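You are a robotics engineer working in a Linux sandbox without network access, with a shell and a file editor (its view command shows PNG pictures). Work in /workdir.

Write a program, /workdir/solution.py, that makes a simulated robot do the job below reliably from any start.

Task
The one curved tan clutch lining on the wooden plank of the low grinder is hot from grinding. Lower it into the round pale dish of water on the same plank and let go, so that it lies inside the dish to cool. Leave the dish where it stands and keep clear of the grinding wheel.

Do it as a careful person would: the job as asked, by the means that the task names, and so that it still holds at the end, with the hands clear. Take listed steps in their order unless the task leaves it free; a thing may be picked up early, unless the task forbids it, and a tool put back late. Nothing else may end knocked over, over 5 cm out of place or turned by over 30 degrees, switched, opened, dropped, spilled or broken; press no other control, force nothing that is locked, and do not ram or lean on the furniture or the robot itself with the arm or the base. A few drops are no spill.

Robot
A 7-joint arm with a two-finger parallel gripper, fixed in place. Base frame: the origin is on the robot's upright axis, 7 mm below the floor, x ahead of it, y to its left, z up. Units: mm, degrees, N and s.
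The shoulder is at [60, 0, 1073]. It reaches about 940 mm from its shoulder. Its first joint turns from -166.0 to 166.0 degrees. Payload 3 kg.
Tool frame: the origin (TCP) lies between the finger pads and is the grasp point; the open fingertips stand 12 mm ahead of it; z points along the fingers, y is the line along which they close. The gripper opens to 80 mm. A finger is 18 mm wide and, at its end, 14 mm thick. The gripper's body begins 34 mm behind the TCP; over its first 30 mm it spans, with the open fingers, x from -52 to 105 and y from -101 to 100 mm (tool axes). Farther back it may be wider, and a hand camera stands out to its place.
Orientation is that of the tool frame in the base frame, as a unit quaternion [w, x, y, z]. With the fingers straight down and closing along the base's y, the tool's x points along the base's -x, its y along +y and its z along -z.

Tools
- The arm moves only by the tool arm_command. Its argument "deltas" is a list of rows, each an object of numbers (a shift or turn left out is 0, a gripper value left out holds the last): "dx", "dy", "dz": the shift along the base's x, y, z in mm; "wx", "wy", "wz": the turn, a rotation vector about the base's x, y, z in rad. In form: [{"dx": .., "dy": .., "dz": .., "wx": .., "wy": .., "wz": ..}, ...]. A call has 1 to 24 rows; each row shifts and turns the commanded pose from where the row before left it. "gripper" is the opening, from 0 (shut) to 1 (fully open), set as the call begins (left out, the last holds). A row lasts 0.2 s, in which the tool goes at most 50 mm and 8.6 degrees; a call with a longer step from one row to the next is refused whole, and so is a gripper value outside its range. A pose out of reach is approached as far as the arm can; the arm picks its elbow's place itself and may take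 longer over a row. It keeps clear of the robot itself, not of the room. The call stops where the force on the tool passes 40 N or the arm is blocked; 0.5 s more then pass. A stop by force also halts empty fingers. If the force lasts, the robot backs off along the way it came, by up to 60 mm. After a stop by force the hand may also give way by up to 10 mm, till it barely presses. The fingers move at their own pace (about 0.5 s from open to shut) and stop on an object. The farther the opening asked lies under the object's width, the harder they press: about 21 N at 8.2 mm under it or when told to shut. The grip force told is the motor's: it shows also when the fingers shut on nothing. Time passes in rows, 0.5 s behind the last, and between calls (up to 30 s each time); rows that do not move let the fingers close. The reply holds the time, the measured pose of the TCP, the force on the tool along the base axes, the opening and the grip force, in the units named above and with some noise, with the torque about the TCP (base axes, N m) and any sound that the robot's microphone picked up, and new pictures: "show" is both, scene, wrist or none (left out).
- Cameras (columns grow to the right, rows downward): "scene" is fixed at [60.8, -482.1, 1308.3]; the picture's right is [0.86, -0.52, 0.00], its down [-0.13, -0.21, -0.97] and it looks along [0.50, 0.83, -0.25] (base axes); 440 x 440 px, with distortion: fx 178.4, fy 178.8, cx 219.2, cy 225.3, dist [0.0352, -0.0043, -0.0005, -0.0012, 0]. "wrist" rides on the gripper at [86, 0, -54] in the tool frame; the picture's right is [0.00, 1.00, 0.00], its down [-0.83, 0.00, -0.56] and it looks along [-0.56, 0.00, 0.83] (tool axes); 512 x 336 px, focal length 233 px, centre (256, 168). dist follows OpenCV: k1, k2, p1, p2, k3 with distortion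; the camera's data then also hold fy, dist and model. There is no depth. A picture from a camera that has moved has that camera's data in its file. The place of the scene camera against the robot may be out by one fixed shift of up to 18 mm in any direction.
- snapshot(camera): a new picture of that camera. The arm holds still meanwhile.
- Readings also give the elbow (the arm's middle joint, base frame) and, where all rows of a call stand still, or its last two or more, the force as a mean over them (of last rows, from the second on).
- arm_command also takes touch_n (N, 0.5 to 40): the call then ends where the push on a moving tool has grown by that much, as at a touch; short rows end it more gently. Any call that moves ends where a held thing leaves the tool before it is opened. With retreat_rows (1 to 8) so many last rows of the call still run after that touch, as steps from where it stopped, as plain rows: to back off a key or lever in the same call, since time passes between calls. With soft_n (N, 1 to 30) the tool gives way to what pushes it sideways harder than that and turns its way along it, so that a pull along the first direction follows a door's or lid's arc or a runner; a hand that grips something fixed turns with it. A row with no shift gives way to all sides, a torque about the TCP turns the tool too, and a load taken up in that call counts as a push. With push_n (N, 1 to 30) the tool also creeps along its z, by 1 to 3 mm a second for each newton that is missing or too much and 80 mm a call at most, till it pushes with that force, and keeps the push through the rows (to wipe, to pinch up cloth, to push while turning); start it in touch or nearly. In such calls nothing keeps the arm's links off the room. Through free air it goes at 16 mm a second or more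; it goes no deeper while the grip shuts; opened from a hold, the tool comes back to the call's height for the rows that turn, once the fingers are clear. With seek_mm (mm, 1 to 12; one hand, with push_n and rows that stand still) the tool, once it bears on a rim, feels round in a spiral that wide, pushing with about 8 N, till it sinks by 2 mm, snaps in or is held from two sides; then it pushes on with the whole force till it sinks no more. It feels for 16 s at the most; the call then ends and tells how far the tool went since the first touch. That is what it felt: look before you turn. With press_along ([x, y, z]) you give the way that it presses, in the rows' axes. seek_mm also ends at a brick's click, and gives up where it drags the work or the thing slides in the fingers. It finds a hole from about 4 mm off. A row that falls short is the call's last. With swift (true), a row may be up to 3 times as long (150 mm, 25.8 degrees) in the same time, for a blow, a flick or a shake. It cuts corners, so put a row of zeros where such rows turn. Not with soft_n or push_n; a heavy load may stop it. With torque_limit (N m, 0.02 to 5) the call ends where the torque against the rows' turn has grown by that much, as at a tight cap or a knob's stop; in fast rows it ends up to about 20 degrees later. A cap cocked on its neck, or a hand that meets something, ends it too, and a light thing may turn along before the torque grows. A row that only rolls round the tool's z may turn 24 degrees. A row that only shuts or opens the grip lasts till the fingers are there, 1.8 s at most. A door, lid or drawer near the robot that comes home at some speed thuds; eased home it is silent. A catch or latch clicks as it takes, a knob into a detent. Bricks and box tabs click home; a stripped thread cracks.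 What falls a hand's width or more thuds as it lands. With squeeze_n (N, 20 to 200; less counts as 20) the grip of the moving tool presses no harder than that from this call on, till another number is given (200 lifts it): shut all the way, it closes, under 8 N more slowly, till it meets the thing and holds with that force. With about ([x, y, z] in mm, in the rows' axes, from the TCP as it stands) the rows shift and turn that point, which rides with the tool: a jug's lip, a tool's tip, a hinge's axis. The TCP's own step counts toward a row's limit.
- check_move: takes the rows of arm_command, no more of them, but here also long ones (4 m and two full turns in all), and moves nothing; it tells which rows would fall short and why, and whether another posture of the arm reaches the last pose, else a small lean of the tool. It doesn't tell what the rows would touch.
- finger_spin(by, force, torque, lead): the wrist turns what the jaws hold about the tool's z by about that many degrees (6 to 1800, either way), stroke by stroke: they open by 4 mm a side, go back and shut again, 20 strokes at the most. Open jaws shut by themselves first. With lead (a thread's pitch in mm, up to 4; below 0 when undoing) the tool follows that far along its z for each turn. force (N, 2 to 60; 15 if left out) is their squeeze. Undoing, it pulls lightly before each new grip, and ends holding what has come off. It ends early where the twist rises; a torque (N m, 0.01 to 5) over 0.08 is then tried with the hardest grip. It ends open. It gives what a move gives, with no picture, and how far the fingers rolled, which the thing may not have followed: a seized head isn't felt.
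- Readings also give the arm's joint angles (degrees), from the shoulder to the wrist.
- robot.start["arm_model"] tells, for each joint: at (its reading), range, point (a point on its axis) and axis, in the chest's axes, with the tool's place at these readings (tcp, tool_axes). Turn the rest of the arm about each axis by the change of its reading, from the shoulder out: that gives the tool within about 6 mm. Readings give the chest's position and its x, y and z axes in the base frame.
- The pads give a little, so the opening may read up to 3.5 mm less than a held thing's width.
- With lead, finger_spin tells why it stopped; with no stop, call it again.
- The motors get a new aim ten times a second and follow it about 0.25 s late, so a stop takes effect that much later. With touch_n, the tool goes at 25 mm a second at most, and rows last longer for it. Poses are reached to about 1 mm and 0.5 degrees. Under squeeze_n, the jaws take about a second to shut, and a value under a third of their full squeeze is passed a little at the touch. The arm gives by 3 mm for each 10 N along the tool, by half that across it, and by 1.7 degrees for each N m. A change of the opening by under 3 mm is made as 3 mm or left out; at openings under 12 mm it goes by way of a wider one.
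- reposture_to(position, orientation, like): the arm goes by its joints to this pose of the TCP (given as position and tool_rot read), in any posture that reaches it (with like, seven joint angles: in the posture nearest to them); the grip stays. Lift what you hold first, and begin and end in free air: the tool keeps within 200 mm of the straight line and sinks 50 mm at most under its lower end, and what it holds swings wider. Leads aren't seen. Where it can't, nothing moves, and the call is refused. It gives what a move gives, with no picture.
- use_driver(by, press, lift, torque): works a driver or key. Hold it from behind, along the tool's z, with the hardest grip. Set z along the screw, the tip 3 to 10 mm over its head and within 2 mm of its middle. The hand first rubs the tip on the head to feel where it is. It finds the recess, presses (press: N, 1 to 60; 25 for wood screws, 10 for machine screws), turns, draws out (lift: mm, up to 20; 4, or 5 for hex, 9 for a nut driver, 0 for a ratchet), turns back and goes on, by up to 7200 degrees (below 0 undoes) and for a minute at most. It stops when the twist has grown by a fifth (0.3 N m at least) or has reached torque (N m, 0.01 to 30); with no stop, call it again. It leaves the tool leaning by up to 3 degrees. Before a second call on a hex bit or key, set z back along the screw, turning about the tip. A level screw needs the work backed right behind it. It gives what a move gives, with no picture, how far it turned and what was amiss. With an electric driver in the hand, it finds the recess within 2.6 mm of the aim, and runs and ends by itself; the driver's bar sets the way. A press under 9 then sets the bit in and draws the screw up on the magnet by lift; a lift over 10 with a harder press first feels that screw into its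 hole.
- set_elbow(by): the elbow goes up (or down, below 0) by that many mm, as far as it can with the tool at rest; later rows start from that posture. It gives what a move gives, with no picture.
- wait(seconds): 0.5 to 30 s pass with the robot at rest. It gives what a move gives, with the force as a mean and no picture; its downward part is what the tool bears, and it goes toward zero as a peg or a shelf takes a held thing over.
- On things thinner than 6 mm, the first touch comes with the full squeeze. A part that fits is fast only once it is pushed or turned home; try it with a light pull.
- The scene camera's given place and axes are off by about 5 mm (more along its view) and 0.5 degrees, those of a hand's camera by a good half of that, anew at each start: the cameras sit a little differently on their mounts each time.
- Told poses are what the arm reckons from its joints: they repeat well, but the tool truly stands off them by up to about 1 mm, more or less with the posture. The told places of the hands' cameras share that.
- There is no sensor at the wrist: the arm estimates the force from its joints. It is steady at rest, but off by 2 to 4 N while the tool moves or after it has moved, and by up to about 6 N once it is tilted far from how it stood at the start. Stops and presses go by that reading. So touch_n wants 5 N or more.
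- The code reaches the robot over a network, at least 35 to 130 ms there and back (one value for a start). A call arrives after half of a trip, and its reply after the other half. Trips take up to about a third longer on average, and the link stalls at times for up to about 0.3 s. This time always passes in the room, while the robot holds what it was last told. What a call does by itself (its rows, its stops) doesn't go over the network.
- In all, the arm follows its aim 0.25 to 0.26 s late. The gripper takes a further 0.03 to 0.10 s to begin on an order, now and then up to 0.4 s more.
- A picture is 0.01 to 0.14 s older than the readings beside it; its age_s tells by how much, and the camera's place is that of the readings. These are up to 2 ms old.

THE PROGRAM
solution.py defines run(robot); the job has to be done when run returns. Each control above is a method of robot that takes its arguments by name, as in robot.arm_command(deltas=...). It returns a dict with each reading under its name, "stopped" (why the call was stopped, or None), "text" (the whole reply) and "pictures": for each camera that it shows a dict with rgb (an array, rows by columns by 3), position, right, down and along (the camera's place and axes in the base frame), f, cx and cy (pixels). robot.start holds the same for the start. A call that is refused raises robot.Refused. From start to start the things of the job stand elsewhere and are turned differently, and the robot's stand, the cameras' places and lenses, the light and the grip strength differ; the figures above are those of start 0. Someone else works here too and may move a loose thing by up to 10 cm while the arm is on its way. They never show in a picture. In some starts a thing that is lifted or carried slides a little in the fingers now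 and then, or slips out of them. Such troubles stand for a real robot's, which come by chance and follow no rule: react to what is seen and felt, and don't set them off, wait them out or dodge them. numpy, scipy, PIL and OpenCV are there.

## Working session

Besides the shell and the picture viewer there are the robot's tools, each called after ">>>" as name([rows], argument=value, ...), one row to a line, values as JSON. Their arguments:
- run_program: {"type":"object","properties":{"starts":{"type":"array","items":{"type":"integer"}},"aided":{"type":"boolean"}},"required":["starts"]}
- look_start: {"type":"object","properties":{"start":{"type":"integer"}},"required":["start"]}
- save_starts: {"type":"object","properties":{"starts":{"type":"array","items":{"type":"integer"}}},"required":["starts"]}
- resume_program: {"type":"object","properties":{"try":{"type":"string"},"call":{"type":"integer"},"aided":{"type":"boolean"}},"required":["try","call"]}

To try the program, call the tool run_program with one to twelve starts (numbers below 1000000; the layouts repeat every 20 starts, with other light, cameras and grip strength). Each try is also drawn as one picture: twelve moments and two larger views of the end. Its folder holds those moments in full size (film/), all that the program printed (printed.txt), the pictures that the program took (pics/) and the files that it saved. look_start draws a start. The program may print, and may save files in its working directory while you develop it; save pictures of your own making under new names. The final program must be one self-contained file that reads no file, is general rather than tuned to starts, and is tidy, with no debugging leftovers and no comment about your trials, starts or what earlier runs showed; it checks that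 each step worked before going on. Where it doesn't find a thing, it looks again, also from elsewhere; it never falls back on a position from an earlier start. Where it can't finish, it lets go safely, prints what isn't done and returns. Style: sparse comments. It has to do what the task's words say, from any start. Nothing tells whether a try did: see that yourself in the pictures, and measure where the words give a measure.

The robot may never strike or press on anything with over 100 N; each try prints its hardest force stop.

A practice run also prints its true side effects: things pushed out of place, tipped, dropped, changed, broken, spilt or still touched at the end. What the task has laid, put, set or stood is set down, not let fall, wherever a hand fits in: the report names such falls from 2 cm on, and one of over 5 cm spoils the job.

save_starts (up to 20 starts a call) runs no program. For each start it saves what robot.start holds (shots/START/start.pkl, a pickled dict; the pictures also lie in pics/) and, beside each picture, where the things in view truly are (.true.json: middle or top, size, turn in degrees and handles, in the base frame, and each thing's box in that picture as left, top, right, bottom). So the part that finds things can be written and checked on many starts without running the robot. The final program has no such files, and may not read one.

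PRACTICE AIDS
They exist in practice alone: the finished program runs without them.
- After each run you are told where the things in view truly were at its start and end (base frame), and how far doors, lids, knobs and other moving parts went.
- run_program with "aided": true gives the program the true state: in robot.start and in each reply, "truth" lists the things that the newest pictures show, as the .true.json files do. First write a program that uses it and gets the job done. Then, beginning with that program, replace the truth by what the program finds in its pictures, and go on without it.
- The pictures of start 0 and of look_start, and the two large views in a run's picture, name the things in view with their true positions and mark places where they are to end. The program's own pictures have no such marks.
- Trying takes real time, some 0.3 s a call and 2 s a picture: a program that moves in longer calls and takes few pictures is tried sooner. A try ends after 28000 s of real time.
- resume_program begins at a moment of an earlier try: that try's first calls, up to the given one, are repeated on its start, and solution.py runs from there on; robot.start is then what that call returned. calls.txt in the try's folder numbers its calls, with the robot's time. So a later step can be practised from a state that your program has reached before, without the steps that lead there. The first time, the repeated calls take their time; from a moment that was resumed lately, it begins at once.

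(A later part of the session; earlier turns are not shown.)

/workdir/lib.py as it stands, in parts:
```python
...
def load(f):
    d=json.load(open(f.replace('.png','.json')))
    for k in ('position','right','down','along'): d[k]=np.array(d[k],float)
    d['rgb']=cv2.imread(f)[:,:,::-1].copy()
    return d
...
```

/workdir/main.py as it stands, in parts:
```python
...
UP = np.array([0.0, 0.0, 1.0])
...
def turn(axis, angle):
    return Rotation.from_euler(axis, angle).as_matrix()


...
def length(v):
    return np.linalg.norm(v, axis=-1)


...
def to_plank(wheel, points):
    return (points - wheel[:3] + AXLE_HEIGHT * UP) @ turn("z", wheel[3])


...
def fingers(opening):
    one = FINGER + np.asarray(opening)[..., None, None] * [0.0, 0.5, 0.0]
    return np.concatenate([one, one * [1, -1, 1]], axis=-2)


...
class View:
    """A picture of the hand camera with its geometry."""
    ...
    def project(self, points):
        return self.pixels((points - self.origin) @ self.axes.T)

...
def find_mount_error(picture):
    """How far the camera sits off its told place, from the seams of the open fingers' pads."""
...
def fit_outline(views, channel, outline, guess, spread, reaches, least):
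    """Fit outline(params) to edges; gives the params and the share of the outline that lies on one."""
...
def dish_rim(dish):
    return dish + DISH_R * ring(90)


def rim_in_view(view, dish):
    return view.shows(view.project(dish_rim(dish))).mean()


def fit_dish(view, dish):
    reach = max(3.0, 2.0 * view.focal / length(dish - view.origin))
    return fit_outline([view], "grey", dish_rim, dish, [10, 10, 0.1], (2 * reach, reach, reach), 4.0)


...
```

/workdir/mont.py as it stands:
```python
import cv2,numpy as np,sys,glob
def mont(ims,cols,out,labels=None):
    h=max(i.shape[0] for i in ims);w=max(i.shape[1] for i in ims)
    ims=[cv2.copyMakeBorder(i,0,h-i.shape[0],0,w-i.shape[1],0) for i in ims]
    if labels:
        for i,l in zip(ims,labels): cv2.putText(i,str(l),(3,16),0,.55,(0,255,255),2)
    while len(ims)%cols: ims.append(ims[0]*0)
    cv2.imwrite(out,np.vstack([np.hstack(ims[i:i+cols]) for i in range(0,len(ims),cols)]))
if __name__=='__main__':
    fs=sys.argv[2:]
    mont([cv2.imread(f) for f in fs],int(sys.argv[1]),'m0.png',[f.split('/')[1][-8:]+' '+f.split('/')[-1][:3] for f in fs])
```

>>> run_program(starts=[0,1,2,3,7,9,10,12,14,15,17,19], aided=true)

```text
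start 0: the program ran to its end; ended at 56 s after 35 calls; force stops 0; side effects: none; picture: runs/009_start0/film.png
truly, at the start (base frame, mm): clutch lining middle [672.0, 227.0, 563.0], turned -35.0 degrees; water dish middle [645.0, 353.0, 582.0], turned -79.0 degrees
truly, at the end (base frame, mm): clutch lining middle [644.0, 354.0, 567.0], turned -37.0 degrees; water dish middle [645.0, 353.0, 582.0], turned -79.0 degrees; low grinder wheel middle [915.0, 234.0, 682.0], turned to -0.0 degrees (shut 0.0, open 360.0)
truly, parts that move: low grinder wheel turns from 0 (shut) to 360 (open) degrees: -0 at the start, -0 to -0 on the way, -0 at the end; low grinder switch turns from -12 (shut) to 12 (open) degrees: -12 at the start, -12 to -12 on the way, -12 at the end
Done: the lining lies in the dish.

start 1: the program ran to its end; ended at 33 s after 25 calls; force stops 0; side effects: none; picture: runs/009_start1/film.png
truly, at the start (base frame, mm): clutch lining middle [649.0, 96.0, 558.0], turned -5.0 degrees; water dish middle [710.0, 230.0, 577.0], turned 18.0 degrees
truly, at the end (base frame, mm): clutch lining middle [711.0, 236.0, 562.0], turned -18.0 degrees; water dish middle [710.0, 230.0, 577.0], turned 18.0 degrees; low grinder wheel middle [946.0, 50.0, 676.0], turned to -0.0 degrees (shut 0.0, open 360.0)
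truly, parts that move: low grinder wheel turns from 0 (shut) to 360 (open) degrees: -0 at the start, -0 to -0 on the way, -0 at the end; low grinder switch turns from -12 (shut) to 12 (open) degrees: -12 at the start, -12 to -12 on the way, -12 at the end
Done: the lining lies in the dish.

start 2: the program ran to its end; ended at 38 s after 25 calls; force stops 0; side effects: none; picture: runs/009_start2/film.png
truly, at the start (base frame, mm): clutch lining middle [663.0, 268.0, 555.0], turned -111.0 degrees; water dish middle [722.0, 432.0, 574.0], turned 85.0 degrees
truly, at the end (base frame, mm): clutch lining middle [714.0, 434.0, 559.0], turned -152.0 degrees; water dish middle [722.0, 432.0, 574.0], turned 85.0 degrees; low grinder wheel middle [950.0, 240.0, 674.0], turned to -0.0 degrees (shut 0.0, open 360.0)
truly, parts that move: low grinder wheel turns from 0 (shut) to 360 (open) degrees: -0 at the start, -0 to -0 on the way, -0 at the end; low grinder switch turns from -12 (shut) to 12 (open) degrees: -12 at the start, -12 to -12 on the way, -12 at the end
Done: the lining lies in the dish.

start 3: the program ran to its end; ended at 54 s after 35 calls; force stops 0; side effects: none; picture: runs/009_start3/film.png
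truly, at the start (base frame, mm): clutch lining middle [706.0, 95.0, 551.0], turned -24.0 degrees; water dish middle [715.0, 221.0, 569.0], turned 170.0 degrees
truly, at the end (base frame, mm): clutch lining middle [715.0, 228.0, 555.0], turned -20.0 degrees; water dish middle [715.0, 221.0, 569.0], turned 170.0 degrees; low grinder wheel middle [969.0, 51.0, 669.0], turned to -0.0 degrees (shut 0.0, open 360.0)
truly, parts that move: low grinder wheel turns from 0 (shut) to 360 (open) degrees: -0 at the start, -0 to -0 on the way, -0 at the end; low grinder switch turns from -12 (shut) to 12 (open) degrees: -12 at the start, -12 to -12 on the way, -12 at the end
Done: the lining lies in the dish.

start 7: the program ran to its end; ended at 52 s after 35 calls; force stops 0; side effects: none; picture: runs/009_start7/film.png
truly, at the start (base frame, mm): clutch lining middle [685.0, 221.0, 550.0], turned -32.0 degrees; water dish middle [743.0, 321.0, 569.0], turned 134.0 degrees
truly, at the end (base frame, mm): clutch lining middle [715.0, 308.0, 554.0], turned -60.0 degrees; water dish middle [743.0, 321.0, 569.0], turned 134.0 degrees; low grinder wheel middle [993.0, 133.0, 669.0], turned to -0.0 degrees (shut 0.0, open 360.0)
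truly, parts that move: low grinder wheel turns from 0 (shut) to 360 (open) degrees: -0 at the start, -0 to -0 on the way, -0 at the end; low grinder switch turns from -12 (shut) to 12 (open) degrees: -12 at the start, -12 to -12 on the way, -12 at the end
Done: the lining lies in the dish.

start 9: the program ran to its end; ended at 57 s after 35 calls; force stops 0; side effects: none; picture: runs/009_start9/film.png
truly, at the start (base frame, mm): clutch lining middle [628.0, 176.0, 556.0], turned 90.0 degrees; water dish middle [680.0, 307.0, 575.0], turned -131.0 degrees
truly, at the end (base frame, mm): clutch lining middle [682.0, 307.0, 560.0], turned -18.0 degrees; water dish middle [680.0, 307.0, 575.0], turned -131.0 degrees; low grinder wheel middle [918.0, 123.0, 674.0], turned to -0.0 degrees (shut 0.0, open 360.0)
truly, parts that move: low grinder wheel turns from 0 (shut) to 360 (open) degrees: -0 at the start, -0 to -0 on the way, -0 at the end; low grinder switch turns from -12 (shut) to 12 (open) degrees: -12 at the start, -12 to -12 on the way, -12 at the end
Done: the lining lies in the dish.

start 10: the program ran to its end; ended at 78 s after 58 calls; force stops 0; side effects: none; picture: runs/009_start10/film.png
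truly, at the start (base frame, mm): clutch lining middle [694.0, 219.0, 548.0], turned 152.0 degrees; water dish middle [672.0, 373.0, 566.0], turned -99.0 degrees
truly, at the end (base frame, mm): clutch lining middle [694.0, 219.0, 548.0], turned 152.0 degrees; water dish middle [672.0, 373.0, 566.0], turned -99.0 degrees; low grinder wheel middle [945.0, 244.0, 666.0], turned to -0.0 degrees (shut 0.0, open 360.0); low grinder switch middle [949.0, 184.0, 578.0], turned to -12.0 degrees (shut -12.0, open 12.0)
truly, parts that move: low grinder wheel turns from 0 (shut) to 360 (open) degrees: -0 at the start, -0 to -0 on the way, -0 at the end; low grinder switch turns from -12 (shut) to 12 (open) degrees: -12 at the start, -12 to -12 on the way, -12 at the end
Setback: the dish is no longer where it was seen.
Setback: the dish is no longer where it was seen.
Setback: the dish is no longer where it was seen.
Setback: the dish is no longer where it was seen.
Setback: the dish is no longer where it was seen.
Setback: the dish is no longer where it was seen.
Setback: the dish is no longer where it was seen.
Setback: the dish is no longer where it was seen.
Setback: the dish is no longer where it was seen.
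Setback: the dish is no longer where it was seen.
Not done: the lining is not known to be in the dish (the dish is no longer where it was seen).

start 12: the program ran to its end; ended at 34 s after 25 calls; force stops 0; side effects: none; picture: runs/009_start12/film.png
truly, at the start (base frame, mm): clutch lining middle [609.0, -308.0, 557.0], turned -69.0 degrees; water dish middle [720.0, -247.0, 575.0], turned -28.0 degrees
truly, at the end (base frame, mm): clutch lining middle [725.0, -246.0, 561.0], turned -56.0 degrees; water dish middle [720.0, -247.0, 575.0], turned -28.0 degrees; low grinder wheel middle [796.0, -530.0, 675.0], turned to -0.0 degrees (shut 0.0, open 360.0)
truly, parts that move: low grinder wheel turns from 0 (shut) to 360 (open) degrees: -0 at the start, -0 to -0 on the way, -0 at the end
Done: the lining lies in the dish.

start 14: the program ran to its end; ended at 99 s after 55 calls; force stops 0; side effects: none; picture: runs/009_start14/film.png
truly, at the start (base frame, mm): clutch lining middle [688.0, 166.0, 559.0], turned -138.0 degrees; water dish middle [617.0, 249.0, 578.0], turned -142.0 degrees
truly, at the end (base frame, mm): clutch lining middle [627.0, 260.0, 563.0], turned -166.0 degrees; water dish middle [617.0, 248.0, 578.0], turned -142.0 degrees; low grinder wheel middle [897.0, 93.0, 677.0], turned to -0.0 degrees (shut 0.0, open 360.0); low grinder switch middle [892.0, 33.0, 590.0], turned to -12.0 degrees (shut -12.0, open 12.0)
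truly, parts that move: low grinder wheel turns from 0 (shut) to 360 (open) degrees: -0 at the start, -0 to -0 on the way, -0 at the end; low grinder switch turns from -12 (shut) to 12 (open) degrees: -12 at the start, -12 to -12 on the way, -12 at the end
Done: the lining lies in the dish.

start 15: the program ran to its end; ended at 34 s after 25 calls; force stops 0; side effects: none; picture: runs/009_start15/film.png
truly, at the start (base frame, mm): clutch lining middle [675.0, 138.0, 550.0], turned -22.0 degrees; water dish middle [691.0, 272.0, 569.0], turned 18.0 degrees
truly, at the end (base frame, mm): clutch lining middle [695.0, 279.0, 554.0], turned -20.0 degrees; water dish middle [691.0, 272.0, 569.0], turned 18.0 degrees; low grinder wheel middle [939.0, 104.0, 668.0], turned to -0.0 degrees (shut 0.0, open 360.0)
truly, parts that move: low grinder wheel turns from 0 (shut) to 360 (open) degrees: -0 at the start, -0 to -0 on the way, -0 at the end; low grinder switch turns from -12 (shut) to 12 (open) degrees: -12 at the start, -12 to -12 on the way, -12 at the end
Done: the lining lies in the dish.

start 17: the program ran to its end; ended at 51 s after 37 calls; force stops 0; side effects: none; picture: runs/009_start17/film.png
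truly, at the start (base frame, mm): clutch lining middle [627.0, 155.0, 566.0], turned 81.0 degrees; water dish middle [663.0, 278.0, 585.0], turned 167.0 degrees
truly, at the end (base frame, mm): clutch lining middle [662.0, 281.0, 570.0], turned -20.0 degrees; water dish middle [663.0, 278.0, 585.0], turned 167.0 degrees; low grinder wheel middle [917.0, 115.0, 685.0], turned to -0.0 degrees (shut 0.0, open 360.0)
truly, parts that move: low grinder wheel turns from 0 (shut) to 360 (open) degrees: -0 at the start, -0 to -0 on the way, -0 at the end; low grinder switch turns from -12 (shut) to 12 (open) degrees: -12 at the start, -12 to -12 on the way, -12 at the end
Done: the lining lies in the dish.

start 19: the program ran to its end; ended at 54 s after 35 calls; force stops 0; side effects: none; picture: runs/009_start19/film.png
truly, at the start (base frame, mm): clutch lining middle [617.0, 165.0, 547.0], turned -59.0 degrees; water dish middle [661.0, 288.0, 566.0], turned -6.0 degrees
truly, at the end (base frame, mm): clutch lining middle [663.0, 288.0, 551.0], turned -46.0 degrees; water dish middle [661.0, 288.0, 566.0], turned -6.0 degrees; low grinder wheel middle [898.0, 116.0, 665.0], turned to -0.0 degrees (shut 0.0, open 360.0)
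truly, parts that move: low grinder wheel turns from 0 (shut) to 360 (open) degrees: -0 at the start, -0 to -0 on the way, -0 at the end; low grinder switch turns from -12 (shut) to 12 (open) degrees: -12 at the start, -12 to -12 on the way, -12 at the end
Done: the lining lies in the dish.
```

```bash
cd /workdir && python show.py 'runs/009*'
```

```text
start0 D(-92,81) L(-46,-40,-28|0.84) grasp-None 0s sli(4, 32, -32) z31.7 w25 d18 2s g0.0 L(-46,-39,-25|0.71) STOP@32.4 D(-92,81) L(-128,-50,-28|0.86) gra(-28, 6, 0) z16.2 w36 d5 L(-129,-51,-27|0.92) g19.2 L(-160,-35,-24|0.42) rel(-30, 0, 0) z21.1 w35 A1182
start1 D(-88,101) L(-105,-45,13|0.88) gra(13, 6, 0) z16.2 w29 d7 L(-104,-45,13|0.92) g19.2 L(-104,-50,1|0.46) rel(0, 0, 0) z21.2 w36 via15 A1205
start10 D(-96,91) L(-54,-59,-20|0.77) grasp-None 0s sli(40, 6, -34) z28.7 w29 d18 2s g0.0 LEFT D(-96,91) L(-54,-59,-20|0.67) grasp-None 0s sli(40, 6, -34) z28.7 w29 d18 g0.0 LEFT D(-96,90) L(-53,-59,-20|0.71) grasp-None 0s sli(44, 0, -40) z27.5 w29 d18 g0.0 LEFT D(-96,91) L(-53,-59,-20|0.65) grasp-None 0s sli(41, 6, -35) z28.6 w29 d18 2s g0.0 LEFT D(-96,91) L(-54,-59,-20|0.71) grasp-None 0s sli(44, 0, -40) z27.5 w29 d18 2s g0.0 LEFT D(-96,91) L(-54,-59,-20|0.72) grasp-None 0s sli(44, 0, -40) z27.5 w29 d18 2s g0.0 LEFT D(-96,90) L(-54,-59,-20|0.62) grasp-None 0s sli(40, 6, -34) z28.7 w29 d17 2s g0.0 LEFT D(-96,90) L(-53,-59,-20|0.71) grasp-None 0s sli(44, 0, -40) z27.5 w29 d18 g0.0 LEFT D(-96,91) L(-54,-58,-20|0.65) grasp-None 0s sli(40, 6, -34) z28.7 w29 d18 2s g0.0 LEFT D(-96,90) L(-54,-59,-20|0.72) grasp-None 0s sli(41, 5, -35) z28.5 w29 d18 g0.0 LEFT
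start12 D(-85,95) L(-97,-30,-13|0.78) gra(-13, 9, 0) z17.7 w27 d6 L(-97,-31,-13|0.84) g18.9 L(-100,-34,-24|0.45) rel(0, 0, 0) z23.0 w30 via15 A1183
start14 D(-121,71) L(-29,11,57|0.64) grasp-None 0s sli(41, 32, -46) z49.4 w7 d8 2s L(-27,11,54|0.63) STOP@48.3 D(-121,71) L(-29,13,57|0.63) grasp-None 0s sli(42, 32, -46) z49.2 w7 d8 2s L(-26,12,54|0.61) STOP@49.2 D(-122,71) L(-35,10,58|0.60) grasp-None 0s sli(45, 32, -46) z51.0 w8 d9 2s L(-32,9,56|0.60) STOP@51.4 D(-121,71) L(-89,-40,57|0.86) gra(57, 0, -28) z16.0 w26 d7 L(-90,-40,58|0.80) g18.9 L- rel(30, 0, -10) z28.9 w32 STOP@31.6 A1213
start15 D(-96,80) L(-69,-51,-4|0.89) gra(-4, 6, 0) z16.2 w15 d5 L(-69,-53,-3|0.92) g18.5 L(-71,-57,-19|0.41) rel(0, 0, 0) z21.2 w46 via25 STOP@22.0 A1158
start17 D(-96,92) L- A0 D(-96,92) L(-100,-36,-84|0.72) grasp-None 0s sli(-4, 20, 0) z28.2 w29 d18 2s g0.0 L(-98,-37,-85|0.95) STOP@28.7 D(-96,93) L(-148,-39,-85|0.86) gra(80, 0, -7) z14.2 w33 d18 L(-149,-39,-84|0.83) g18.9 L(-150,-39,84|0.41) rel(0, 0, 0) z21.6 w41 A1084
start19 D(-85,96) L(-91,-34,-43|0.88) grasp-None 0s sli(-8, 21, 1) z28.3 w29 d19 2s g0.0 L(-91,-35,-43|0.93) STOP@28.4 D(-84,95) L(-129,-44,-43|0.85) gra(-36, 6, 0) z16.4 w28 d7 L(-129,-45,-43|0.89) g19.1 L- rel(-30, 0, 0) z21.5 w29 A1164
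start2 D(-70,142) L(-94,-29,82|0.81) gra(44, 0, -14) z15.0 w22 d46 L(-96,-29,81|0.81) g19.1 L- rel(30, 0, -25) z30.8 w29 via25 A1165
start3 D(-106,69) L(-71,-51,-3|0.76) grasp-None 0s sli(2, 27, -18) z31.1 w29 d17 g0.0 L(-69,-53,-4|0.81) STOP@32.0 D(-106,70) L(-128,-61,-4|0.93) gra(-4, 6, 0) z16.2 w60 d5 L(-126,-63,-4|0.95) g19.1 L(-126,-66,-15|0.44) rel(0, 0, 0) z21.2 w45 STOP@21.7 A1207
start7 D(-98,117) L(-128,5,-17|0.67) grasp-None 0s sli(57, 0, -14) z26.4 w30 d17 g0.0 L(-128,6,-17|0.73) STOP@27.3 D(-98,115) L(-129,-21,-17|0.69) gra(-17, 6, 0) z16.2 w48 d6 L(-128,-21,-17|0.76) g19.1 L- rel(-45, 0, 0) z20.5 w61 A1025
start9 D(-88,108) L(-100,-31,-73|0.88) grasp-None 0s sli(9, 9, -11) z27.9 w29 d18 2s g0.0 L(-99,-32,-72|0.90) STOP@28.8 D(-88,108) L(-142,-33,-74|0.88) gra(84, 0, -14) z15.0 w32 d34 L(-143,-32,-73|0.85) g19.2 L- rel(0, 0, -5) z23.8 w39 via15 A1185
```

View /workdir/runs/009_start0/film.png

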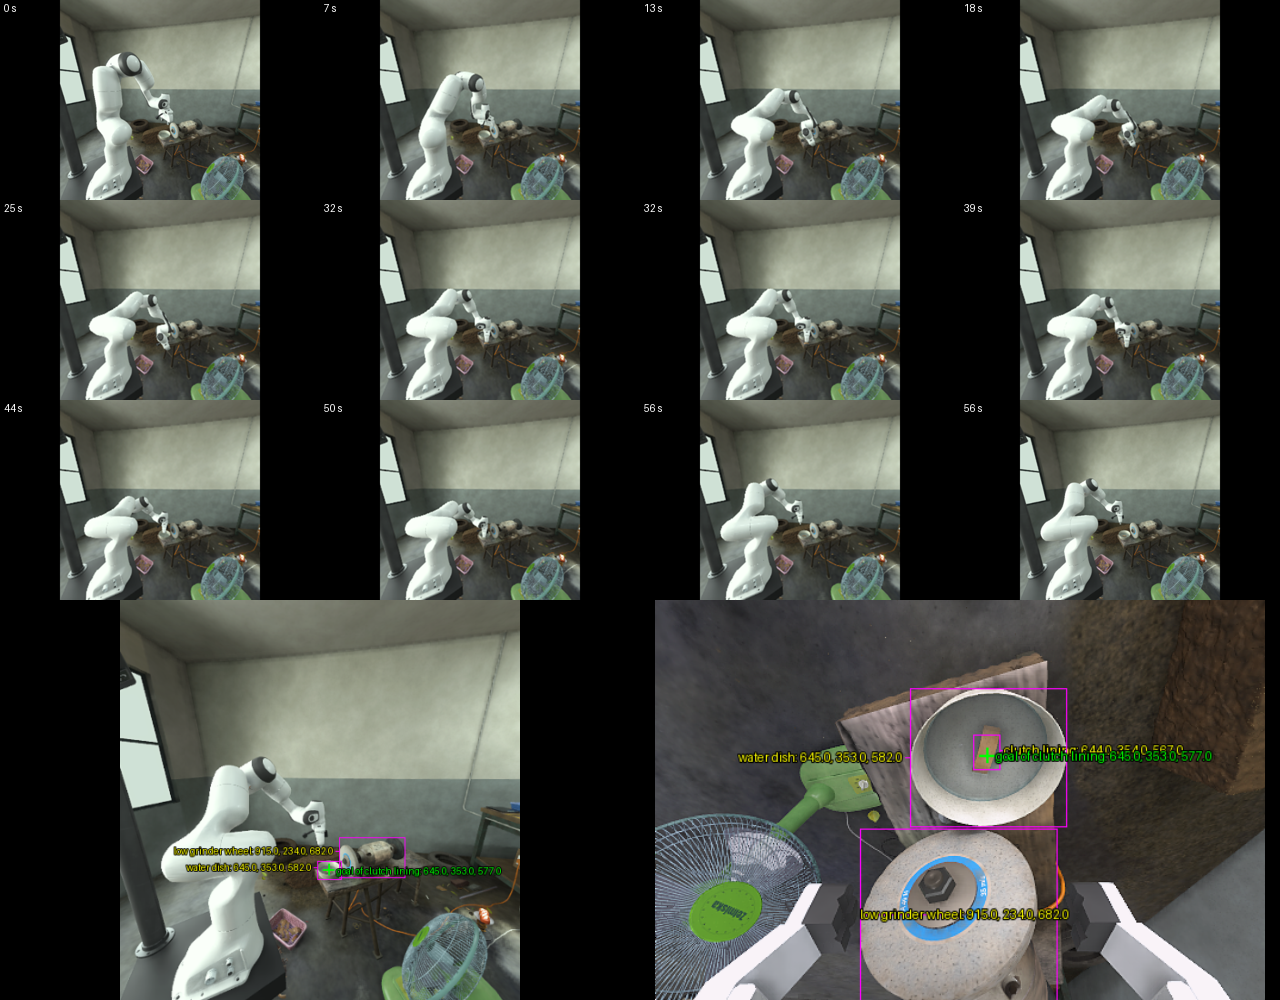

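```bash
cd /workdir && python show.py 'runs/009_start14' v; cat > t11.py <<'E'
import sys,pickle,glob
from main import *
from mont import mont
ims=[];labs=[]
for f in sorted(glob.glob(sys.argv[1]+'/log.pkl')):
    log=pickle.load(open(f,'rb'));me=None;o=[]
    for e in log:
        if e[0]=='pic':
            if me is None: me=find_mount_error(e[1])
            v=View(e[1],me,e[3]);pic=e[1]
        if e[0]=='dish_has_left':
            d=np.array(e[1][0]);seen=rim_in_view(v,d);fit,sh=fit_dish(v,d)
            o.append(f"{seen:.2f}/{sh/max(seen,.01):.2f}/{length(fit-d):.1f}{'!' if e[2] else ''}")
            if e[2] and len(o)<3:
                im=cv2.cvtColor(np.array(pic['rgb']),cv2.COLOR_RGB2BGR)
                for p in v.project(dish_rim(d)): cv2.circle(im,tuple(int(round(x)) for x in p),1,(0,0,255))
                ims.append(im);labs.append(f[9:-8])
    print(f,' '.join(o))
if ims: mont(ims,2,'m0.png',labs)
E
python t11.py 'runs/009*'
```

```text
start14 
  t2.2 {'deltas': 6} [-185.5 -207.9  355.2] F[0.7, 0.1, -1.3] g80.0  
  t5.0 {'deltas': 8} [-164.9   73.5  250.9] F[0.2, -0.8, -1.1] g80.0  
  t7.4 {'deltas': 8} [-149.7  -64.1  245.9] F[0.4, -0.5, -1.3] g80.0  D(-121,71) L(-29,11,57|0.64) grasp-None 0s sli(41, 32, -46) z49.4 w7 d8 2s 
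  t11.7 {'deltas': 7} [-94.4 -53.7 107. ] F[4.4, 1.1, 0.3] g80.0  
  t12.8 {'deltas': 2, 'gripper': 0.9998405449253838} [-94.6 -53.9 106.2] F[4.5, 0.9, 0.1] g80.0  L(-27,11,54|0.63) 
  t17.5 {'deltas': 19, 'touch_n': 7} [-66.2  13.6  49.4] F[3.2, 1.3, -0.7] g80.0  
  t19.1 {'deltas': 9, 'touch_n': 5} [-65.9  14.7  48.3] F[3.7, 1.7, -0.9] g80.0 stopped in row 5: the force on the tool changed by as much as was asked; the commanded pos 
  t23.5 {'deltas': 19, 'push_n': 6, 'press_along': [0, 0, -1]} [-118.4  -35.2   41.5] F[11.0, 4.0, 6.3] g79.7  
  t24.3 {'deltas': 1} [-121.   -36.3   43.7] F[5.1, 2.1, 0.1] g80.0  
  t26.3 {'deltas': 7} [-149.4 -108.6   99.5] F[5.0, 1.1, -1.3] g80.0  
  t28.4 {'deltas': 7} [-149.7  -64.2  245.2] F[1.6, 0.3, -2.1] g80.0  D(-121,71) L(-29,13,57|0.63) grasp-None 0s sli(42, 32, -46) z49.2 w7 d8 2s 
  t32.7 {'deltas': 7} [-94.9 -52.5 107.3] F[5.2, 0.2, 0.7] g80.0  
  t33.7 {'deltas': 2, 'gripper': 0.9979605823396263} [-95.5 -52.3 106.9] F[5.1, 0.7, -0.1] g80.0  L(-26,12,54|0.61) 
  t38.4 {'deltas': 19, 'touch_n': 7} [-67.9  14.9  50.3] F[4.0, 1.0, -0.4] g80.0  
  t40.3 {'deltas': 10, 'touch_n': 5} [-65.6  16.6  49.2] F[4.6, 0.8, 0.6] g80.0 stopped in row 6: the force on the tool changed by as much as was asked; the commanded pos 
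  t44.7 {'deltas': 19, 'push_n': 6, 'press_along': [0, 0, -1]} [-118.1  -35.2   41.6] F[10.9, 3.8, 6.3] g79.7  
  t45.5 {'deltas': 1} [-120.   -36.5   44.5] F[4.3, 1.3, -1.7] g80.0  
  t47.6 {'deltas': 7} [-149.8 -108.1   99.8] F[5.1, 0.8, -0.5] g80.0  
  t49.6 {'deltas': 7} [-150.   -64.2  245. ] F[0.2, -0.8, -1.2] g80.0  D(-122,71) L(-35,10,58|0.60) grasp-None 0s sli(45, 32, -46) z51.0 w8 d9 2s 
  t54.1 {'deltas': 7} [-95.8 -54.3 109.2] F[4.5, 0.6, -0.9] g80.0  
  t55.1 {'deltas': 2, 'gripper': 0.9997978104439348} [-95.8 -54.1 108.9] F[4.6, 0.4, -0.9] g80.0  L(-32,9,56|0.60) 
  t59.9 {'deltas': 19, 'touch_n': 7} [-69.8  14.5  51.8] F[4.5, 0.8, -0.3] g80.0  
  t61.6 {'deltas': 9, 'touch_n': 5} [-69.3  16.6  51.4] F[4.0, 0.7, 1.4] g80.0 stopped in row 5: the force on the tool changed by as much as was asked; the commanded pos 
  t66.0 {'deltas': 19, 'push_n': 6, 'press_along': [0, 0, -1]} [-123.8  -34.9   51.1] F[6.7, 2.2, 4.9] g79.4  
  t66.8 {'deltas': 1} [-124.5  -34.9   54.7] F[4.7, 0.7, -0.3] g80.0  
  t68.8 {'deltas': 7} [-151.3 -109.2  108.9] F[4.9, 0.5, -1.0] g80.0  
  t70.9 {'deltas': 7} [-148.9  -64.5  245.1] F[1.0, -1.3, -0.9] g80.0  D(-121,71) L(-89,-40,57|0.86) gra(57, 0, -28) z16.0 w26 d7 
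  t73.0 {'deltas': 5} [-115.4  -80.8   87.3] F[1.6, -0.3, -0.5] g80.0  
  t74.4 {'deltas': 2, 'gripper': 0.3875} [-115.7  -81.    86.5] F[1.8, -0.2, -0.7] g31.0  L(-90,-40,58|0.80) 
  t78.3 {'deltas': 15, 'touch_n': 7} [-96.7 -52.   23.6] F[1.7, -0.1, -0.3] g31.0  
  t80.5 {'deltas': 8, 'touch_n': 5} [-95.9 -49.8  16. ] F[1.8, 0.0, 0.3] g31.0  
  t81.8 {'deltas': 2, 'gripper': 0.0} [-95.9 -49.9  16.1] F[2.0, -0.2, 0.3] g18.9  L- 
  t83.9 {'deltas': 6} [-116.1  -81.8   86.8] F[3.2, 0.8, -0.2] g18.9  rel(30, 0, -10) z28.9 w32 
  t87.1 {'deltas': 9} [-120.6   79.3   94.9] F[1.1, -1.1, -1.1] g18.9  
  t90.3 {'deltas': 12, 'touch_n': 7} [-120.4   78.4   37.2] F[0.5, -1.1, -0.9] g18.9  
  t92.3 {'deltas': 9, 'touch_n': 5} [-120.8   79.2   31.6] F[0.0, -1.3, -0.9] g18.9 stopped in row 7: the force on the tool changed by as much as was asked; the commanded pos 
  t93.6 {'deltas': 2, 'gripper': 0.425} [-120.8   79.2   31.6] F[0.3, -1.3, -1.2] g33.8  
  t95.4 {'deltas': 5} [-120.7   79.5   95.5] F[0.6, -0.6, -1.4] g33.8  A1213 
  t97.4 {'deltas': 6} [-165.9   72.5  251.4] F[-0.4, -0.4, -0.9] g33.8  
  t98.8 {'deltas': 2, 'gripper': 1.0} [-166.2   72.   251.8] F[-0.2, -0.9, -1.0] g80.0 
runs/009_start0/log.pkl 0.63/0.98/1.3 0.46/0.98/2.5 0.81/0.97/1.7
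runs/009_start1/log.pkl 0.41/0.97/0.2 0.81/0.99/1.8
runs/009_start10/log.pkl 0.78/0.94/13.2! 0.78/0.94/12.1! 0.80/0.90/26.5! 0.78/0.96/13.0! 0.82/0.86/25.9! 0.80/0.92/22.1! 0.78/0.96/12.8! 0.81/0.90/21.7! 0.78/0.94/13.2! 0.80/0.94/12.2!
runs/009_start12/log.pkl 0.54/0.94/1.4 0.80/1.01/2.3
runs/009_start14/log.pkl 0.87/0.95/1.7 0.87/0.96/1.8 0.96/1.01/1.8 0.83/0.95/1.3 0.77/0.97/1.8
runs/009_start15/log.pkl 0.46/0.95/1.5 0.78/1.00/2.8
runs/009_start17/log.pkl 0.76/0.88/2.2 0.41/0.59/2.3 0.81/0.93/3.4
runs/009_start19/log.pkl 0.71/0.98/1.2 0.39/1.00/1.1 0.80/0.93/2.2
runs/009_start2/log.pkl 0.67/0.78/3.8 1.00/0.89/1.9
runs/009_start3/log.pkl 0.57/0.98/2.0 0.46/0.85/2.8 0.79/0.99/3.1
runs/009_start7/log.pkl 0.41/0.95/3.5 0.50/0.89/2.4 0.79/0.90/1.6
runs/009_start9/log.pkl 0.66/0.98/0.9 0.53/0.85/1.7 0.82/0.93/1.7
```

View /workdir/m0.png

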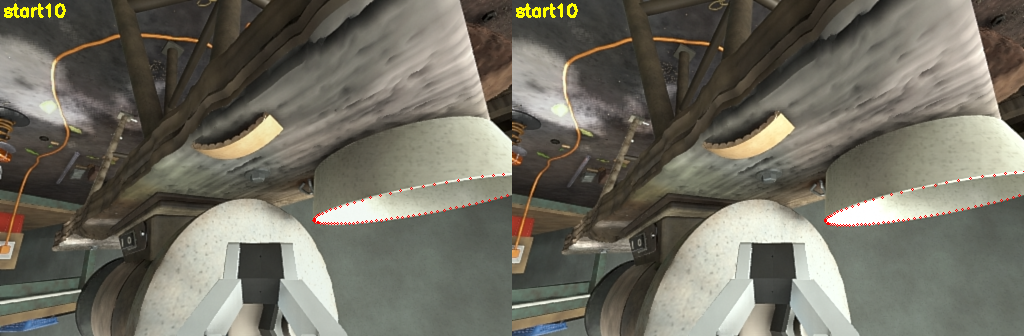

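```bash
cd /workdir && cat > t12.py <<'E'
import sys,pickle,glob
from main import *
np.set_printoptions(precision=1,suppress=True,linewidth=200)
def fit2(view,dish,sp):
    reach = max(3.0, 2.0 * view.focal / length(dish - view.origin))
    return fit_outline([view], "grey", dish_rim, dish, sp, (2 * reach, reach, reach), 4.0)
rng=np.random.default_rng(0)
for f in sorted(glob.glob(sys.argv[1]+'/log.pkl')):
    log=pickle.load(open(f,'rb'));me=None
    for e in log:
        if e[0]=='pic':
            if me is None: me=find_mount_error(e[1])
            v=View(e[1],me,e[3]);pic=e[1]
        if e[0]=='dish_has_left':
            d=np.array(e[1][0]);seen=rim_in_view(v,d);fit,sh=fit2(v,d,[5,5,2])
            o=[]
            for r in (8,15,30,60):
                a=rng.uniform(0,6.3);d2=d+r*np.array([np.cos(a),np.sin(a),0]);s2=rim_in_view(v,d2);f2,h2=fit2(v,d2,[5,5,2])
                o.append(f"{r}:{s2:.2f}/{h2/max(s2,.01):.2f}/{length(f2-d2):.0f}")
            print(f[9:-8],f"{seen:.2f}/{sh/max(seen,.01):.2f}",fit-d,round(v.origin[2]-d[2]),*o)
E
python t12.py 'runs/009*'; cat t10.py
```

```text
start0 0.63/0.98 [ 1.3  1.5 -0.2] 40 8:0.62/1.00/10 15:0.59/0.94/14 30:0.73/0.86/26 60:1.00/0.26/3
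start0 0.46/0.98 [ 1.6  0.7 -1.8] 90 8:0.49/0.95/8 15:0.50/0.20/7 30:0.48/0.26/3 60:0.58/0.27/2
start0 0.81/0.97 [ 1.  -0.6 -1.3] 90 8:0.81/0.51/4 15:0.77/0.35/7 30:0.76/0.21/1 60:0.71/0.17/2
start1 0.41/0.97 [ 0.7  0.1 -0.4] 89 8:0.39/1.03/8 15:0.39/1.03/14 30:0.41/0.46/28 60:0.49/0.09/1
start1 0.81/0.99 [ 1.4 -0.7 -0.9] 89 8:0.79/1.01/7 15:0.72/0.26/4 30:0.68/0.21/3 60:0.56/0.24/3
start10 0.78/0.94 [ -8.5 -10.4   1.8] 30 8:0.82/0.89/21 15:0.83/0.88/29 30:0.73/0.98/15 60:0.64/0.50/33
start10 0.78/0.94 [-7.7 -9.2  1.8] 32 8:0.76/0.99/3 15:0.71/1.03/21 30:1.00/0.72/36 60:1.00/0.38/1
start10 0.80/0.90 [-16.6 -20.7   2.5] 20 8:0.79/0.92/17 15:0.76/0.96/8 30:0.76/0.96/9 60:0.57/1.16/63
start10 0.78/0.96 [-8.5 -9.9  1.7] 30 8:0.81/0.90/23 15:0.78/0.93/9 30:0.64/1.12/21 60:0.62/0.89/48
start10 0.82/0.86 [-16.5 -21.2   2.1] 19 8:0.77/0.93/23 15:0.99/0.72/28 30:1.00/0.51/49 60:0.60/1.11/69
start10 0.80/0.90 [-13.4 -17.6   2. ] 20 8:0.76/0.97/15 15:0.74/0.97/32 30:0.68/1.07/11 60:0.61/0.84/47
start10 0.78/0.96 [-8.2 -9.8  1.8] 31 8:0.74/1.00/15 15:0.89/0.84/20 30:0.78/0.71/38 60:0.62/0.79/26
start10 0.81/0.90 [-14.  -18.3   1.9] 19 8:0.87/0.86/30 15:0.89/0.85/22 30:0.91/0.57/15 60:0.79/0.86/32
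start10 0.78/0.94 [ -8.2 -10.4   1.8] 31 8:0.82/0.89/15 15:0.87/0.85/27 30:0.68/1.08/37 60:1.00/0.57/6
start10 0.80/0.94 [-7.7 -9.6  1.6] 29 8:0.76/1.00/12 15:0.84/0.88/13 30:0.78/0.89/35 60:1.00/0.33/23
start12 0.54/0.96 [-0.4  0.4 -0.6] 93 8:0.52/0.98/7 15:0.48/1.09/15 30:0.44/0.48/26 60:0.60/0.09/2
start12 0.80/1.01 [ 0.2 -1.  -2. ] 95 8:0.73/0.44/4 15:0.79/0.30/6 30:0.66/0.20/5 60:0.69/0.15/5
start14 0.87/0.95 [-1.  -0.6  1.2] 38 8:0.82/1.00/8 15:1.00/0.84/16 30:0.73/0.61/11 60:1.00/0.27/7
start14 0.87/0.96 [-0.2 -1.2  1.3] 38 8:0.80/1.06/8 15:1.00/0.84/15 30:0.69/1.23/30 60:0.58/0.29/18
start14 0.96/1.01 [ 1.6 -0.2  0.7] 40 8:0.87/1.08/9 15:1.00/0.97/13 30:1.00/0.24/8 60:0.60/0.91/65
start14 0.83/0.95 [0.5 0.9 0.4] 47 8:0.86/0.92/9 15:0.83/0.96/16 30:0.83/0.44/23 60:0.74/0.15/4
start14 0.77/0.97 [ 1.7  0.3 -0.7] 88 8:0.71/1.05/9 15:0.72/0.26/4 30:0.59/0.28/6 60:0.76/0.26/5
start15 0.46/0.98 [ 0.  -0.4 -1.1] 90 8:0.47/0.74/6 15:0.50/0.31/5 30:0.54/0.14/5 60:0.43/0.15/2
start15 0.78/1.00 [ 1.4 -1.2 -2.1] 90 8:0.77/1.01/7 15:0.76/0.22/4 30:0.73/0.08/2 60:0.66/0.14/4
start17 0.76/0.87 [-1.  -1.4  1.4] 86 8:0.73/0.91/9 15:0.80/0.85/16 30:1.00/0.69/29 60:0.74/0.15/6
start17 0.41/0.57 [-2.1 -3.7  1.1] 78 8:0.38/0.62/7 15:0.27/0.46/4 30:0.71/0.31/22 60:0.68/0.23/6
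start17 0.81/0.93 [ 0.5 -2.8 -1.9] 91 8:0.80/0.24/1 15:0.70/0.35/6 30:0.61/0.33/6 60:0.68/0.28/6
start19 0.71/1.00 [ 0.5 -1.1 -0.4] 88 8:0.77/0.74/3 15:0.86/0.83/14 30:0.70/0.16/5 60:0.82/0.09/5
start19 0.39/1.00 [-0.  -1.  -0.6] 91 8:0.42/0.95/7 15:0.39/0.66/20 30:0.51/0.22/1 60:0.37/0.12/3
start19 0.80/0.93 [ 0.9 -1.6 -1.1] 93 8:0.78/0.96/7 15:0.79/0.27/4 30:0.74/0.12/2 60:0.70/0.13/1
start2 0.67/0.82 [ 1.2  3.2 -1.5] 62 8:0.66/0.83/7 15:0.64/0.81/15 30:0.63/0.18/5 60:0.50/0.16/9
start2 1.00/0.89 [ 1.   1.2 -1. ] 57 8:1.00/0.89/7 15:1.00/0.13/2 30:1.00/0.11/4 60:0.92/0.11/6
start3 0.57/0.96 [-1.5 -1.2  0.9] 55 8:0.58/0.98/10 15:0.52/0.74/19 30:0.53/0.54/10 60:0.46/0.15/2
start3 0.46/0.83 [ 1.3 -2.1  0.9] 84 8:0.40/0.94/6 15:0.43/0.51/9 30:0.43/0.13/9 60:0.37/0.12/3
start3 0.79/0.99 [ 1.8 -2.4 -0.7] 83 8:0.78/1.00/5 15:0.73/0.20/5 30:0.74/0.10/4 60:0.47/0.29/7
start7 0.41/0.97 [ 1.4  5.6 -0.8] 71 8:0.43/0.92/12 15:0.47/0.60/30 30:0.50/0.29/9 60:0.36/0.41/20
start7 0.50/0.89 [ 2.7  2.  -1.9] 94 8:0.49/0.93/10 15:0.53/0.15/2 30:0.48/0.30/6 60:0.43/0.15/3
start7 0.79/0.90 [ 1.2 -0.1 -1.1] 94 8:0.74/0.70/8 15:0.76/0.25/6 30:0.66/0.14/3 60:0.49/0.41/12
start9 0.66/0.98 [0.4 0.2 0.7] 70 8:0.67/0.97/8 15:0.68/0.52/17 30:0.54/0.65/27 60:0.68/0.26/4
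start9 0.53/0.85 [-2.5 -5.4  1.7] 66 8:0.62/0.73/11 15:0.52/0.87/21 30:0.69/0.50/15 60:0.56/0.48/10
start9 0.82/0.93 [ 1.4 -0.9 -0.5] 85 8:0.72/0.43/4 15:0.67/0.47/5 30:0.62/0.39/9 60:0.71/0.27/3
from main import *
import time
np.set_printoptions(precision=1,suppress=True,linewidth=200)
LAY={0:(-48,-38,-28,-90,84),2:(-97,-28,80,-71,144),3:(-74,-59,-4,-107,63),5:(-142,-9,-63,-114,109),7:(-128,4,-17,-99,116),8:(-84,-41,77,-92,100),9:(-101,-32,-73,-89,108),10:(-47,-64,-20,-90,86),14:(-30,10,58,-121,69),15:(-61,-56,-2,-92,75),17:(-99,-36,-84,-95,92),19:(-92,-35,-42,-85,95)}
W={2:(764,274,674,-.19),7:(808,181,669,-.25),8:(798,221,669,-.22)}
def ang(w,R): return Rotation.from_matrix(turn('z',-w[3])@np.array(R)@DOWNWARD).as_euler('ZXY',degrees=True).round()
for k,(u,v,a,du,dv) in LAY.items():
    w=np.array(W.get(k,(730,200,675,-.2)));d=from_plank(w,[du,dv,50.5]);l=Lining(from_plank(w,[u,v,0]),w[3]+np.radians(a),1)
    print(k,end=' ')
    for _ in range(4):
        t=time.time();p=plan_grasp(l,w,d) or plan_slide(l,w,d);t=time.time()-t
        if p is None: print(None,end='');break
        print(ang(w,p.pose.rotation),round(p.opening),np.ravel(gaps(hand_points(p.pose[0][None],p.pose[1][None],p.opening),w,d)),f'{t:.1f}s',end=' ')
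        if p.pull is None: break
        l=l._replace(middle=l.middle+p.pull);print('->',to_plank(w,l.middle)[:2],end=' ')
    print()
```

```bash
cd /workdir && cat > t13.py <<'E'
import sys,pickle,glob
from main import *
np.set_printoptions(precision=1,suppress=True,linewidth=200)
# where did the fingertip really land on the lining
for f in sorted(glob.glob(sys.argv[1]+'/log.pkl')):
    log=pickle.load(open(f,'rb'));tr=None;prev=None
    for e in log:
        if e[0]=='pic' and e[2]:
            for t in e[2]:
                if 'lining' in t['name']: tr=t
        if e[0]=='find_lining' and e[2] is not None: L=e[2]
        if e[0]=='cmd':
            if 'push_n' in e[1]:
                R=Rotation.from_quat(np.roll(prev['tool_rot'],-1)).as_matrix();p=np.array(prev['position'])
                pts=fingers(prev['grip_width'])@R.T+p;low=pts[pts[:,2].argmin()]
                key=[k for k in tr if 'turn' in k][0]
                m=np.array(tr['middle']);T=turn('z',np.radians(tr[key]))
                pull=np.array(e[2]['position'])-p
                print(f[9:-8],'corner',(low-m)@T,'pull',pull@T,'seen err',(L[0]-m)@T)
            prev=e[2]
print(tr)
E
python t13.py 'runs/009*'
```

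```text
Traceback (most recent call last):
  File "/workdir/t13.py", line 16, in <module>
    key=[k for k in tr if 'turn' in k][0]
        ~~~~~~~~~~~~~~~~~~~~~~~~~~~~~~^^^
IndexError: list index out of range
```

```bash
cd /workdir && cat > t14.py <<'E'
import sys,pickle,glob
from main import *
np.set_printoptions(precision=1,suppress=True,linewidth=250)
for f in sorted(glob.glob(sys.argv[1]+'/log.pkl')):
    log=pickle.load(open(f,'rb'));T={};o=[];me=None;w=None
    for e in log:
        if e[0]=='pic' and e[2]:
            for t in e[2]: T[t['name']]=t
            if me is None: me=find_mount_error(e[1])
        if e[0]=='find_dish' and e[2] is not None and w is None:
            w=np.array(e[1][0]);o.append(f"D{e[2]-T['water dish']['middle']-25.25*UP}")
            wm=T.get('low grinder wheel')
            if wm: o.append(f"W{to_plank(w,np.array(wm['middle']))}")
        if e[0]=='find_lining' and e[2] is not None and len(e[1])==2: o.append(f"L{(e[2][0]-T['clutch lining']['middle'])[:2]}")
    print(f[9:-8],me,*o)
print(T)
E
python t14.py 'runs/009*'
```

```text
Traceback (most recent call last):
  File "/workdir/t14.py", line 11, in <module>
    w=np.array(e[1][0]);o.append(f"D{e[2]-T['water dish']['middle']-25.25*UP}")
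                                          ~~~~~~~~~~~~~~~^^^^^^^^^^
KeyError: 'middle'
```

```bash
cd /workdir && python -c "
import pickle
log=pickle.load(open('runs/009_start10/log.pkl','rb'))
print([e for e in log if e[0]=='pic'][3][2])"
```

```text
[{'name': 'clutch lining', 'centre': [694.0, 219.0, 548.0], 'size': [62.0, 20.0, 13.0], 'yaw': 152.0, 'tilt': 0, 'foot_top_z': [541.0, 554.0]}, {'name': 'water dish', 'centre': [672.0, 373.0, 566.0], 'size': [164.0, 160.0, 51.0], 'yaw': -99.0, 'tilt': 0, 'foot_top_z': [541.0, 592.0]}, {'name': 'low grinder wheel', 'centre': [945.0, 244.0, 666.0], 'moves': 'turns', 'axis': [0.99, -0.14, 0.0], 'pivot': [767.0, 269.0, 666.0], 'now': -0.0, 'shut_open': [0.0, 360.0]}, {'name': 'low grinder switch', 'centre': [949.0, 184.0, 578.0], 'moves': 'turns', 'axis': [0.03, 0.21, 0.98], 'pivot': [949.0, 185.0, 578.0], 'now': -12.0, 'shut_open': [-12.0, 12.0]}]
```

```bash
cd /workdir && sed -i "s/\['middle'\]/['centre']/g" t14.py t13.py && sed -i "s/key=\[k for k in tr if 'turn' in k\]\[0\]/key='yaw'/" t13.py && sed -i "s/np.array(wm\['centre'\]))}/np.array(wm['pivot']))-AXLE_HEIGHT*UP} {np.degrees(w[3]-np.arctan2(wm['axis'][1],wm['axis'][0])):.1f}/" t14.py && python t14.py 'runs/009*'; python t13.py 'runs/009*'
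```

```text
start0 [-0.6 -1.5 -1.8] D[ 0.2 -0.5  0.3] W[11.8  0.1 -0.4] 0.2 L[ 2.2 -0.7] L[ 2.3 -0.2] L[ 1.8 -0.2] L[ 0.8 -1.3]
start1 [-1.9 -2.4 -0.6] D[ 0.5  0.4 -0.1] W[11.9  0.7 -0.9] -0.3 L[0.8 0. ] L[ 1.2 -0.4]
start10 [-2.2 -2.   2.7] D[-1.3  2.1  1.7] W[13.2 -2.  -1.7] 0.5 L[-0.8  2.6] L[-1.2  2.7] L[-0.6  2.2] L[-0.4  2.3] L[-0.8  2.6] L[-0.8  2.5] L[-1.2  2.7] L[-0.4  2.2] L[-0.8  2.9] L[-0.8  2.2]
start12 [-3.6 -0.2 -2.9] D[ 0.7 -0.4  1.8] W[11.3 -2.2 -1.8] 0.6 L[ 2.1 -0.6] L[ 0.8 -0.8]
start14 [ 0.8 -0.2 -7. ] D[ 0.2  1.2 -0.8] W[12.1 -1.  -0.3] 0.3 L[0.9 0.9] L[ 2.6 -0. ] L[1.  2.2] L[ 3.7 -0.1] L[0.7 1.5] L[ 2.9 -0. ] L[0.7 0.2] L[0.2 0.3]
start15 [-1.5 -1.4 -0.8] D[1.2 0.6 0.7] W[12.1 -1.  -1.7] 0.0 L[1.6 1.4] L[ 1.  -0.1]
start17 [-2.  -1.5 -1.5] D[ 0.3  2.  -0.2] W[11.3 -2.   0.2] 0.0 L[0.2 2. ] L[0.9 0.5] L[1.7 2.5] L[0.4 2.6]
start19 [-0.9 -1.4 -2.9] D[-0.   0.7  0.2] W[11.8 -0.2 -1.2] 0.0 L[0.5 1.7] L[0.7 0. ] L[1.2 0.3] L[ 0.9 -0.6]
start2 [ 3.1 -2.2  2.5] D[ 0.4 -1.9  0.2] W[11.2  1.8 -0.2] 0.0 L[ 1.6 -1.3] L[-0.  -1.2]
start3 [-0.5 -1.7  6.3] D[-1.1  1.2  1.6] W[13.  -1.4 -0.4] 0.2 L[-0.8  3. ] L[0.1 0.5] L[0.4 2.3] L[1.5 0.5]
start7 [ 0.9  2.7 -3.2] D[ 1.  -0.2 -2.1] W[12.6  1.2  0.2] -0.2 L[ 0.2 -0.5] L[0.4 1. ] L[ 1.  -1.1] L[ 1.3 -1.5]
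start9 [-1.8 -2.7 -0.6] D[ 0.3  0.9 -0.4] W[12.9 -0.1 -0.6] 0.1 L[0.7 1.9] L[1.8 1. ] L[0.3 1.7] L[-0.9  3.3]
{'clutch lining': {'name': 'clutch lining', 'centre': [682.0, 307.0, 560.0], 'size': [62.0, 20.0, 13.0], 'yaw': -18.0, 'tilt': 0, 'foot_top_z': [553.0, 566.0]}, 'water dish': {'name': 'water dish', 'centre': [680.0, 307.0, 575.0], 'size': [164.0, 160.0, 51.0], 'yaw': -131.0, 'tilt': 0, 'foot_top_z': [549.0, 600.0]}, 'low grinder wheel': {'name': 'low grinder wheel', 'centre': [918.0, 123.0, 674.0], 'moves': 'turns', 'axis': [0.96, -0.29, 0.0], 'pivot': [746.0, 175.0, 674.0], 'now': -0.0, 'shut_open': [0.0, 360.0]}}
start0 corner [-5.1 -2.9  6.4] pull [-68.7 -46.   -0.1] seen err [ 2.   1.1 -5.9]
start14 corner [24.1  3.4 -0.1] pull [ 70.1 -18.1  -6.8] seen err [-1.9  1.7 -7. ]
start14 corner [22.1  3.9  1.1] pull [ 71.7 -17.1  -7.6] seen err [-2.7  2.5 -7. ]
start14 corner [17.2  4.3  3.2] pull [ 72.6 -18.9  -0.3] seen err [-2.1  2.  -7. ]
start17 corner [-0.3  8.2  6.1] pull [ 1.7 49.4 -0.1] seen err [ 0.6 -0.8 -6.5]
start19 corner [7.7 2.4 5.9] pull [-22.  -33.1  -0.1] seen err [ 0.3  0.6 -6.1]
start3 corner [-0.6 -2.8  6.1] pull [-58.  -14.   -0.2] seen err [-0.1  0.5 -6.9]
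start7 corner [14.1 -3.2  6.9] pull [  6.6 -25.2  -0.2] seen err [-0.2  1.1 -6.5]
start9 corner [-0.2 -1.5  6.5] pull [ 9.8 40.9 -0.5] seen err [ 1.  -1.8 -6.7]
{'name': 'clutch lining', 'centre': [682.0, 307.0, 560.0], 'size': [62.0, 20.0, 13.0], 'yaw': -18.0, 'tilt': 0, 'foot_top_z': [553.0, 566.0]}
```

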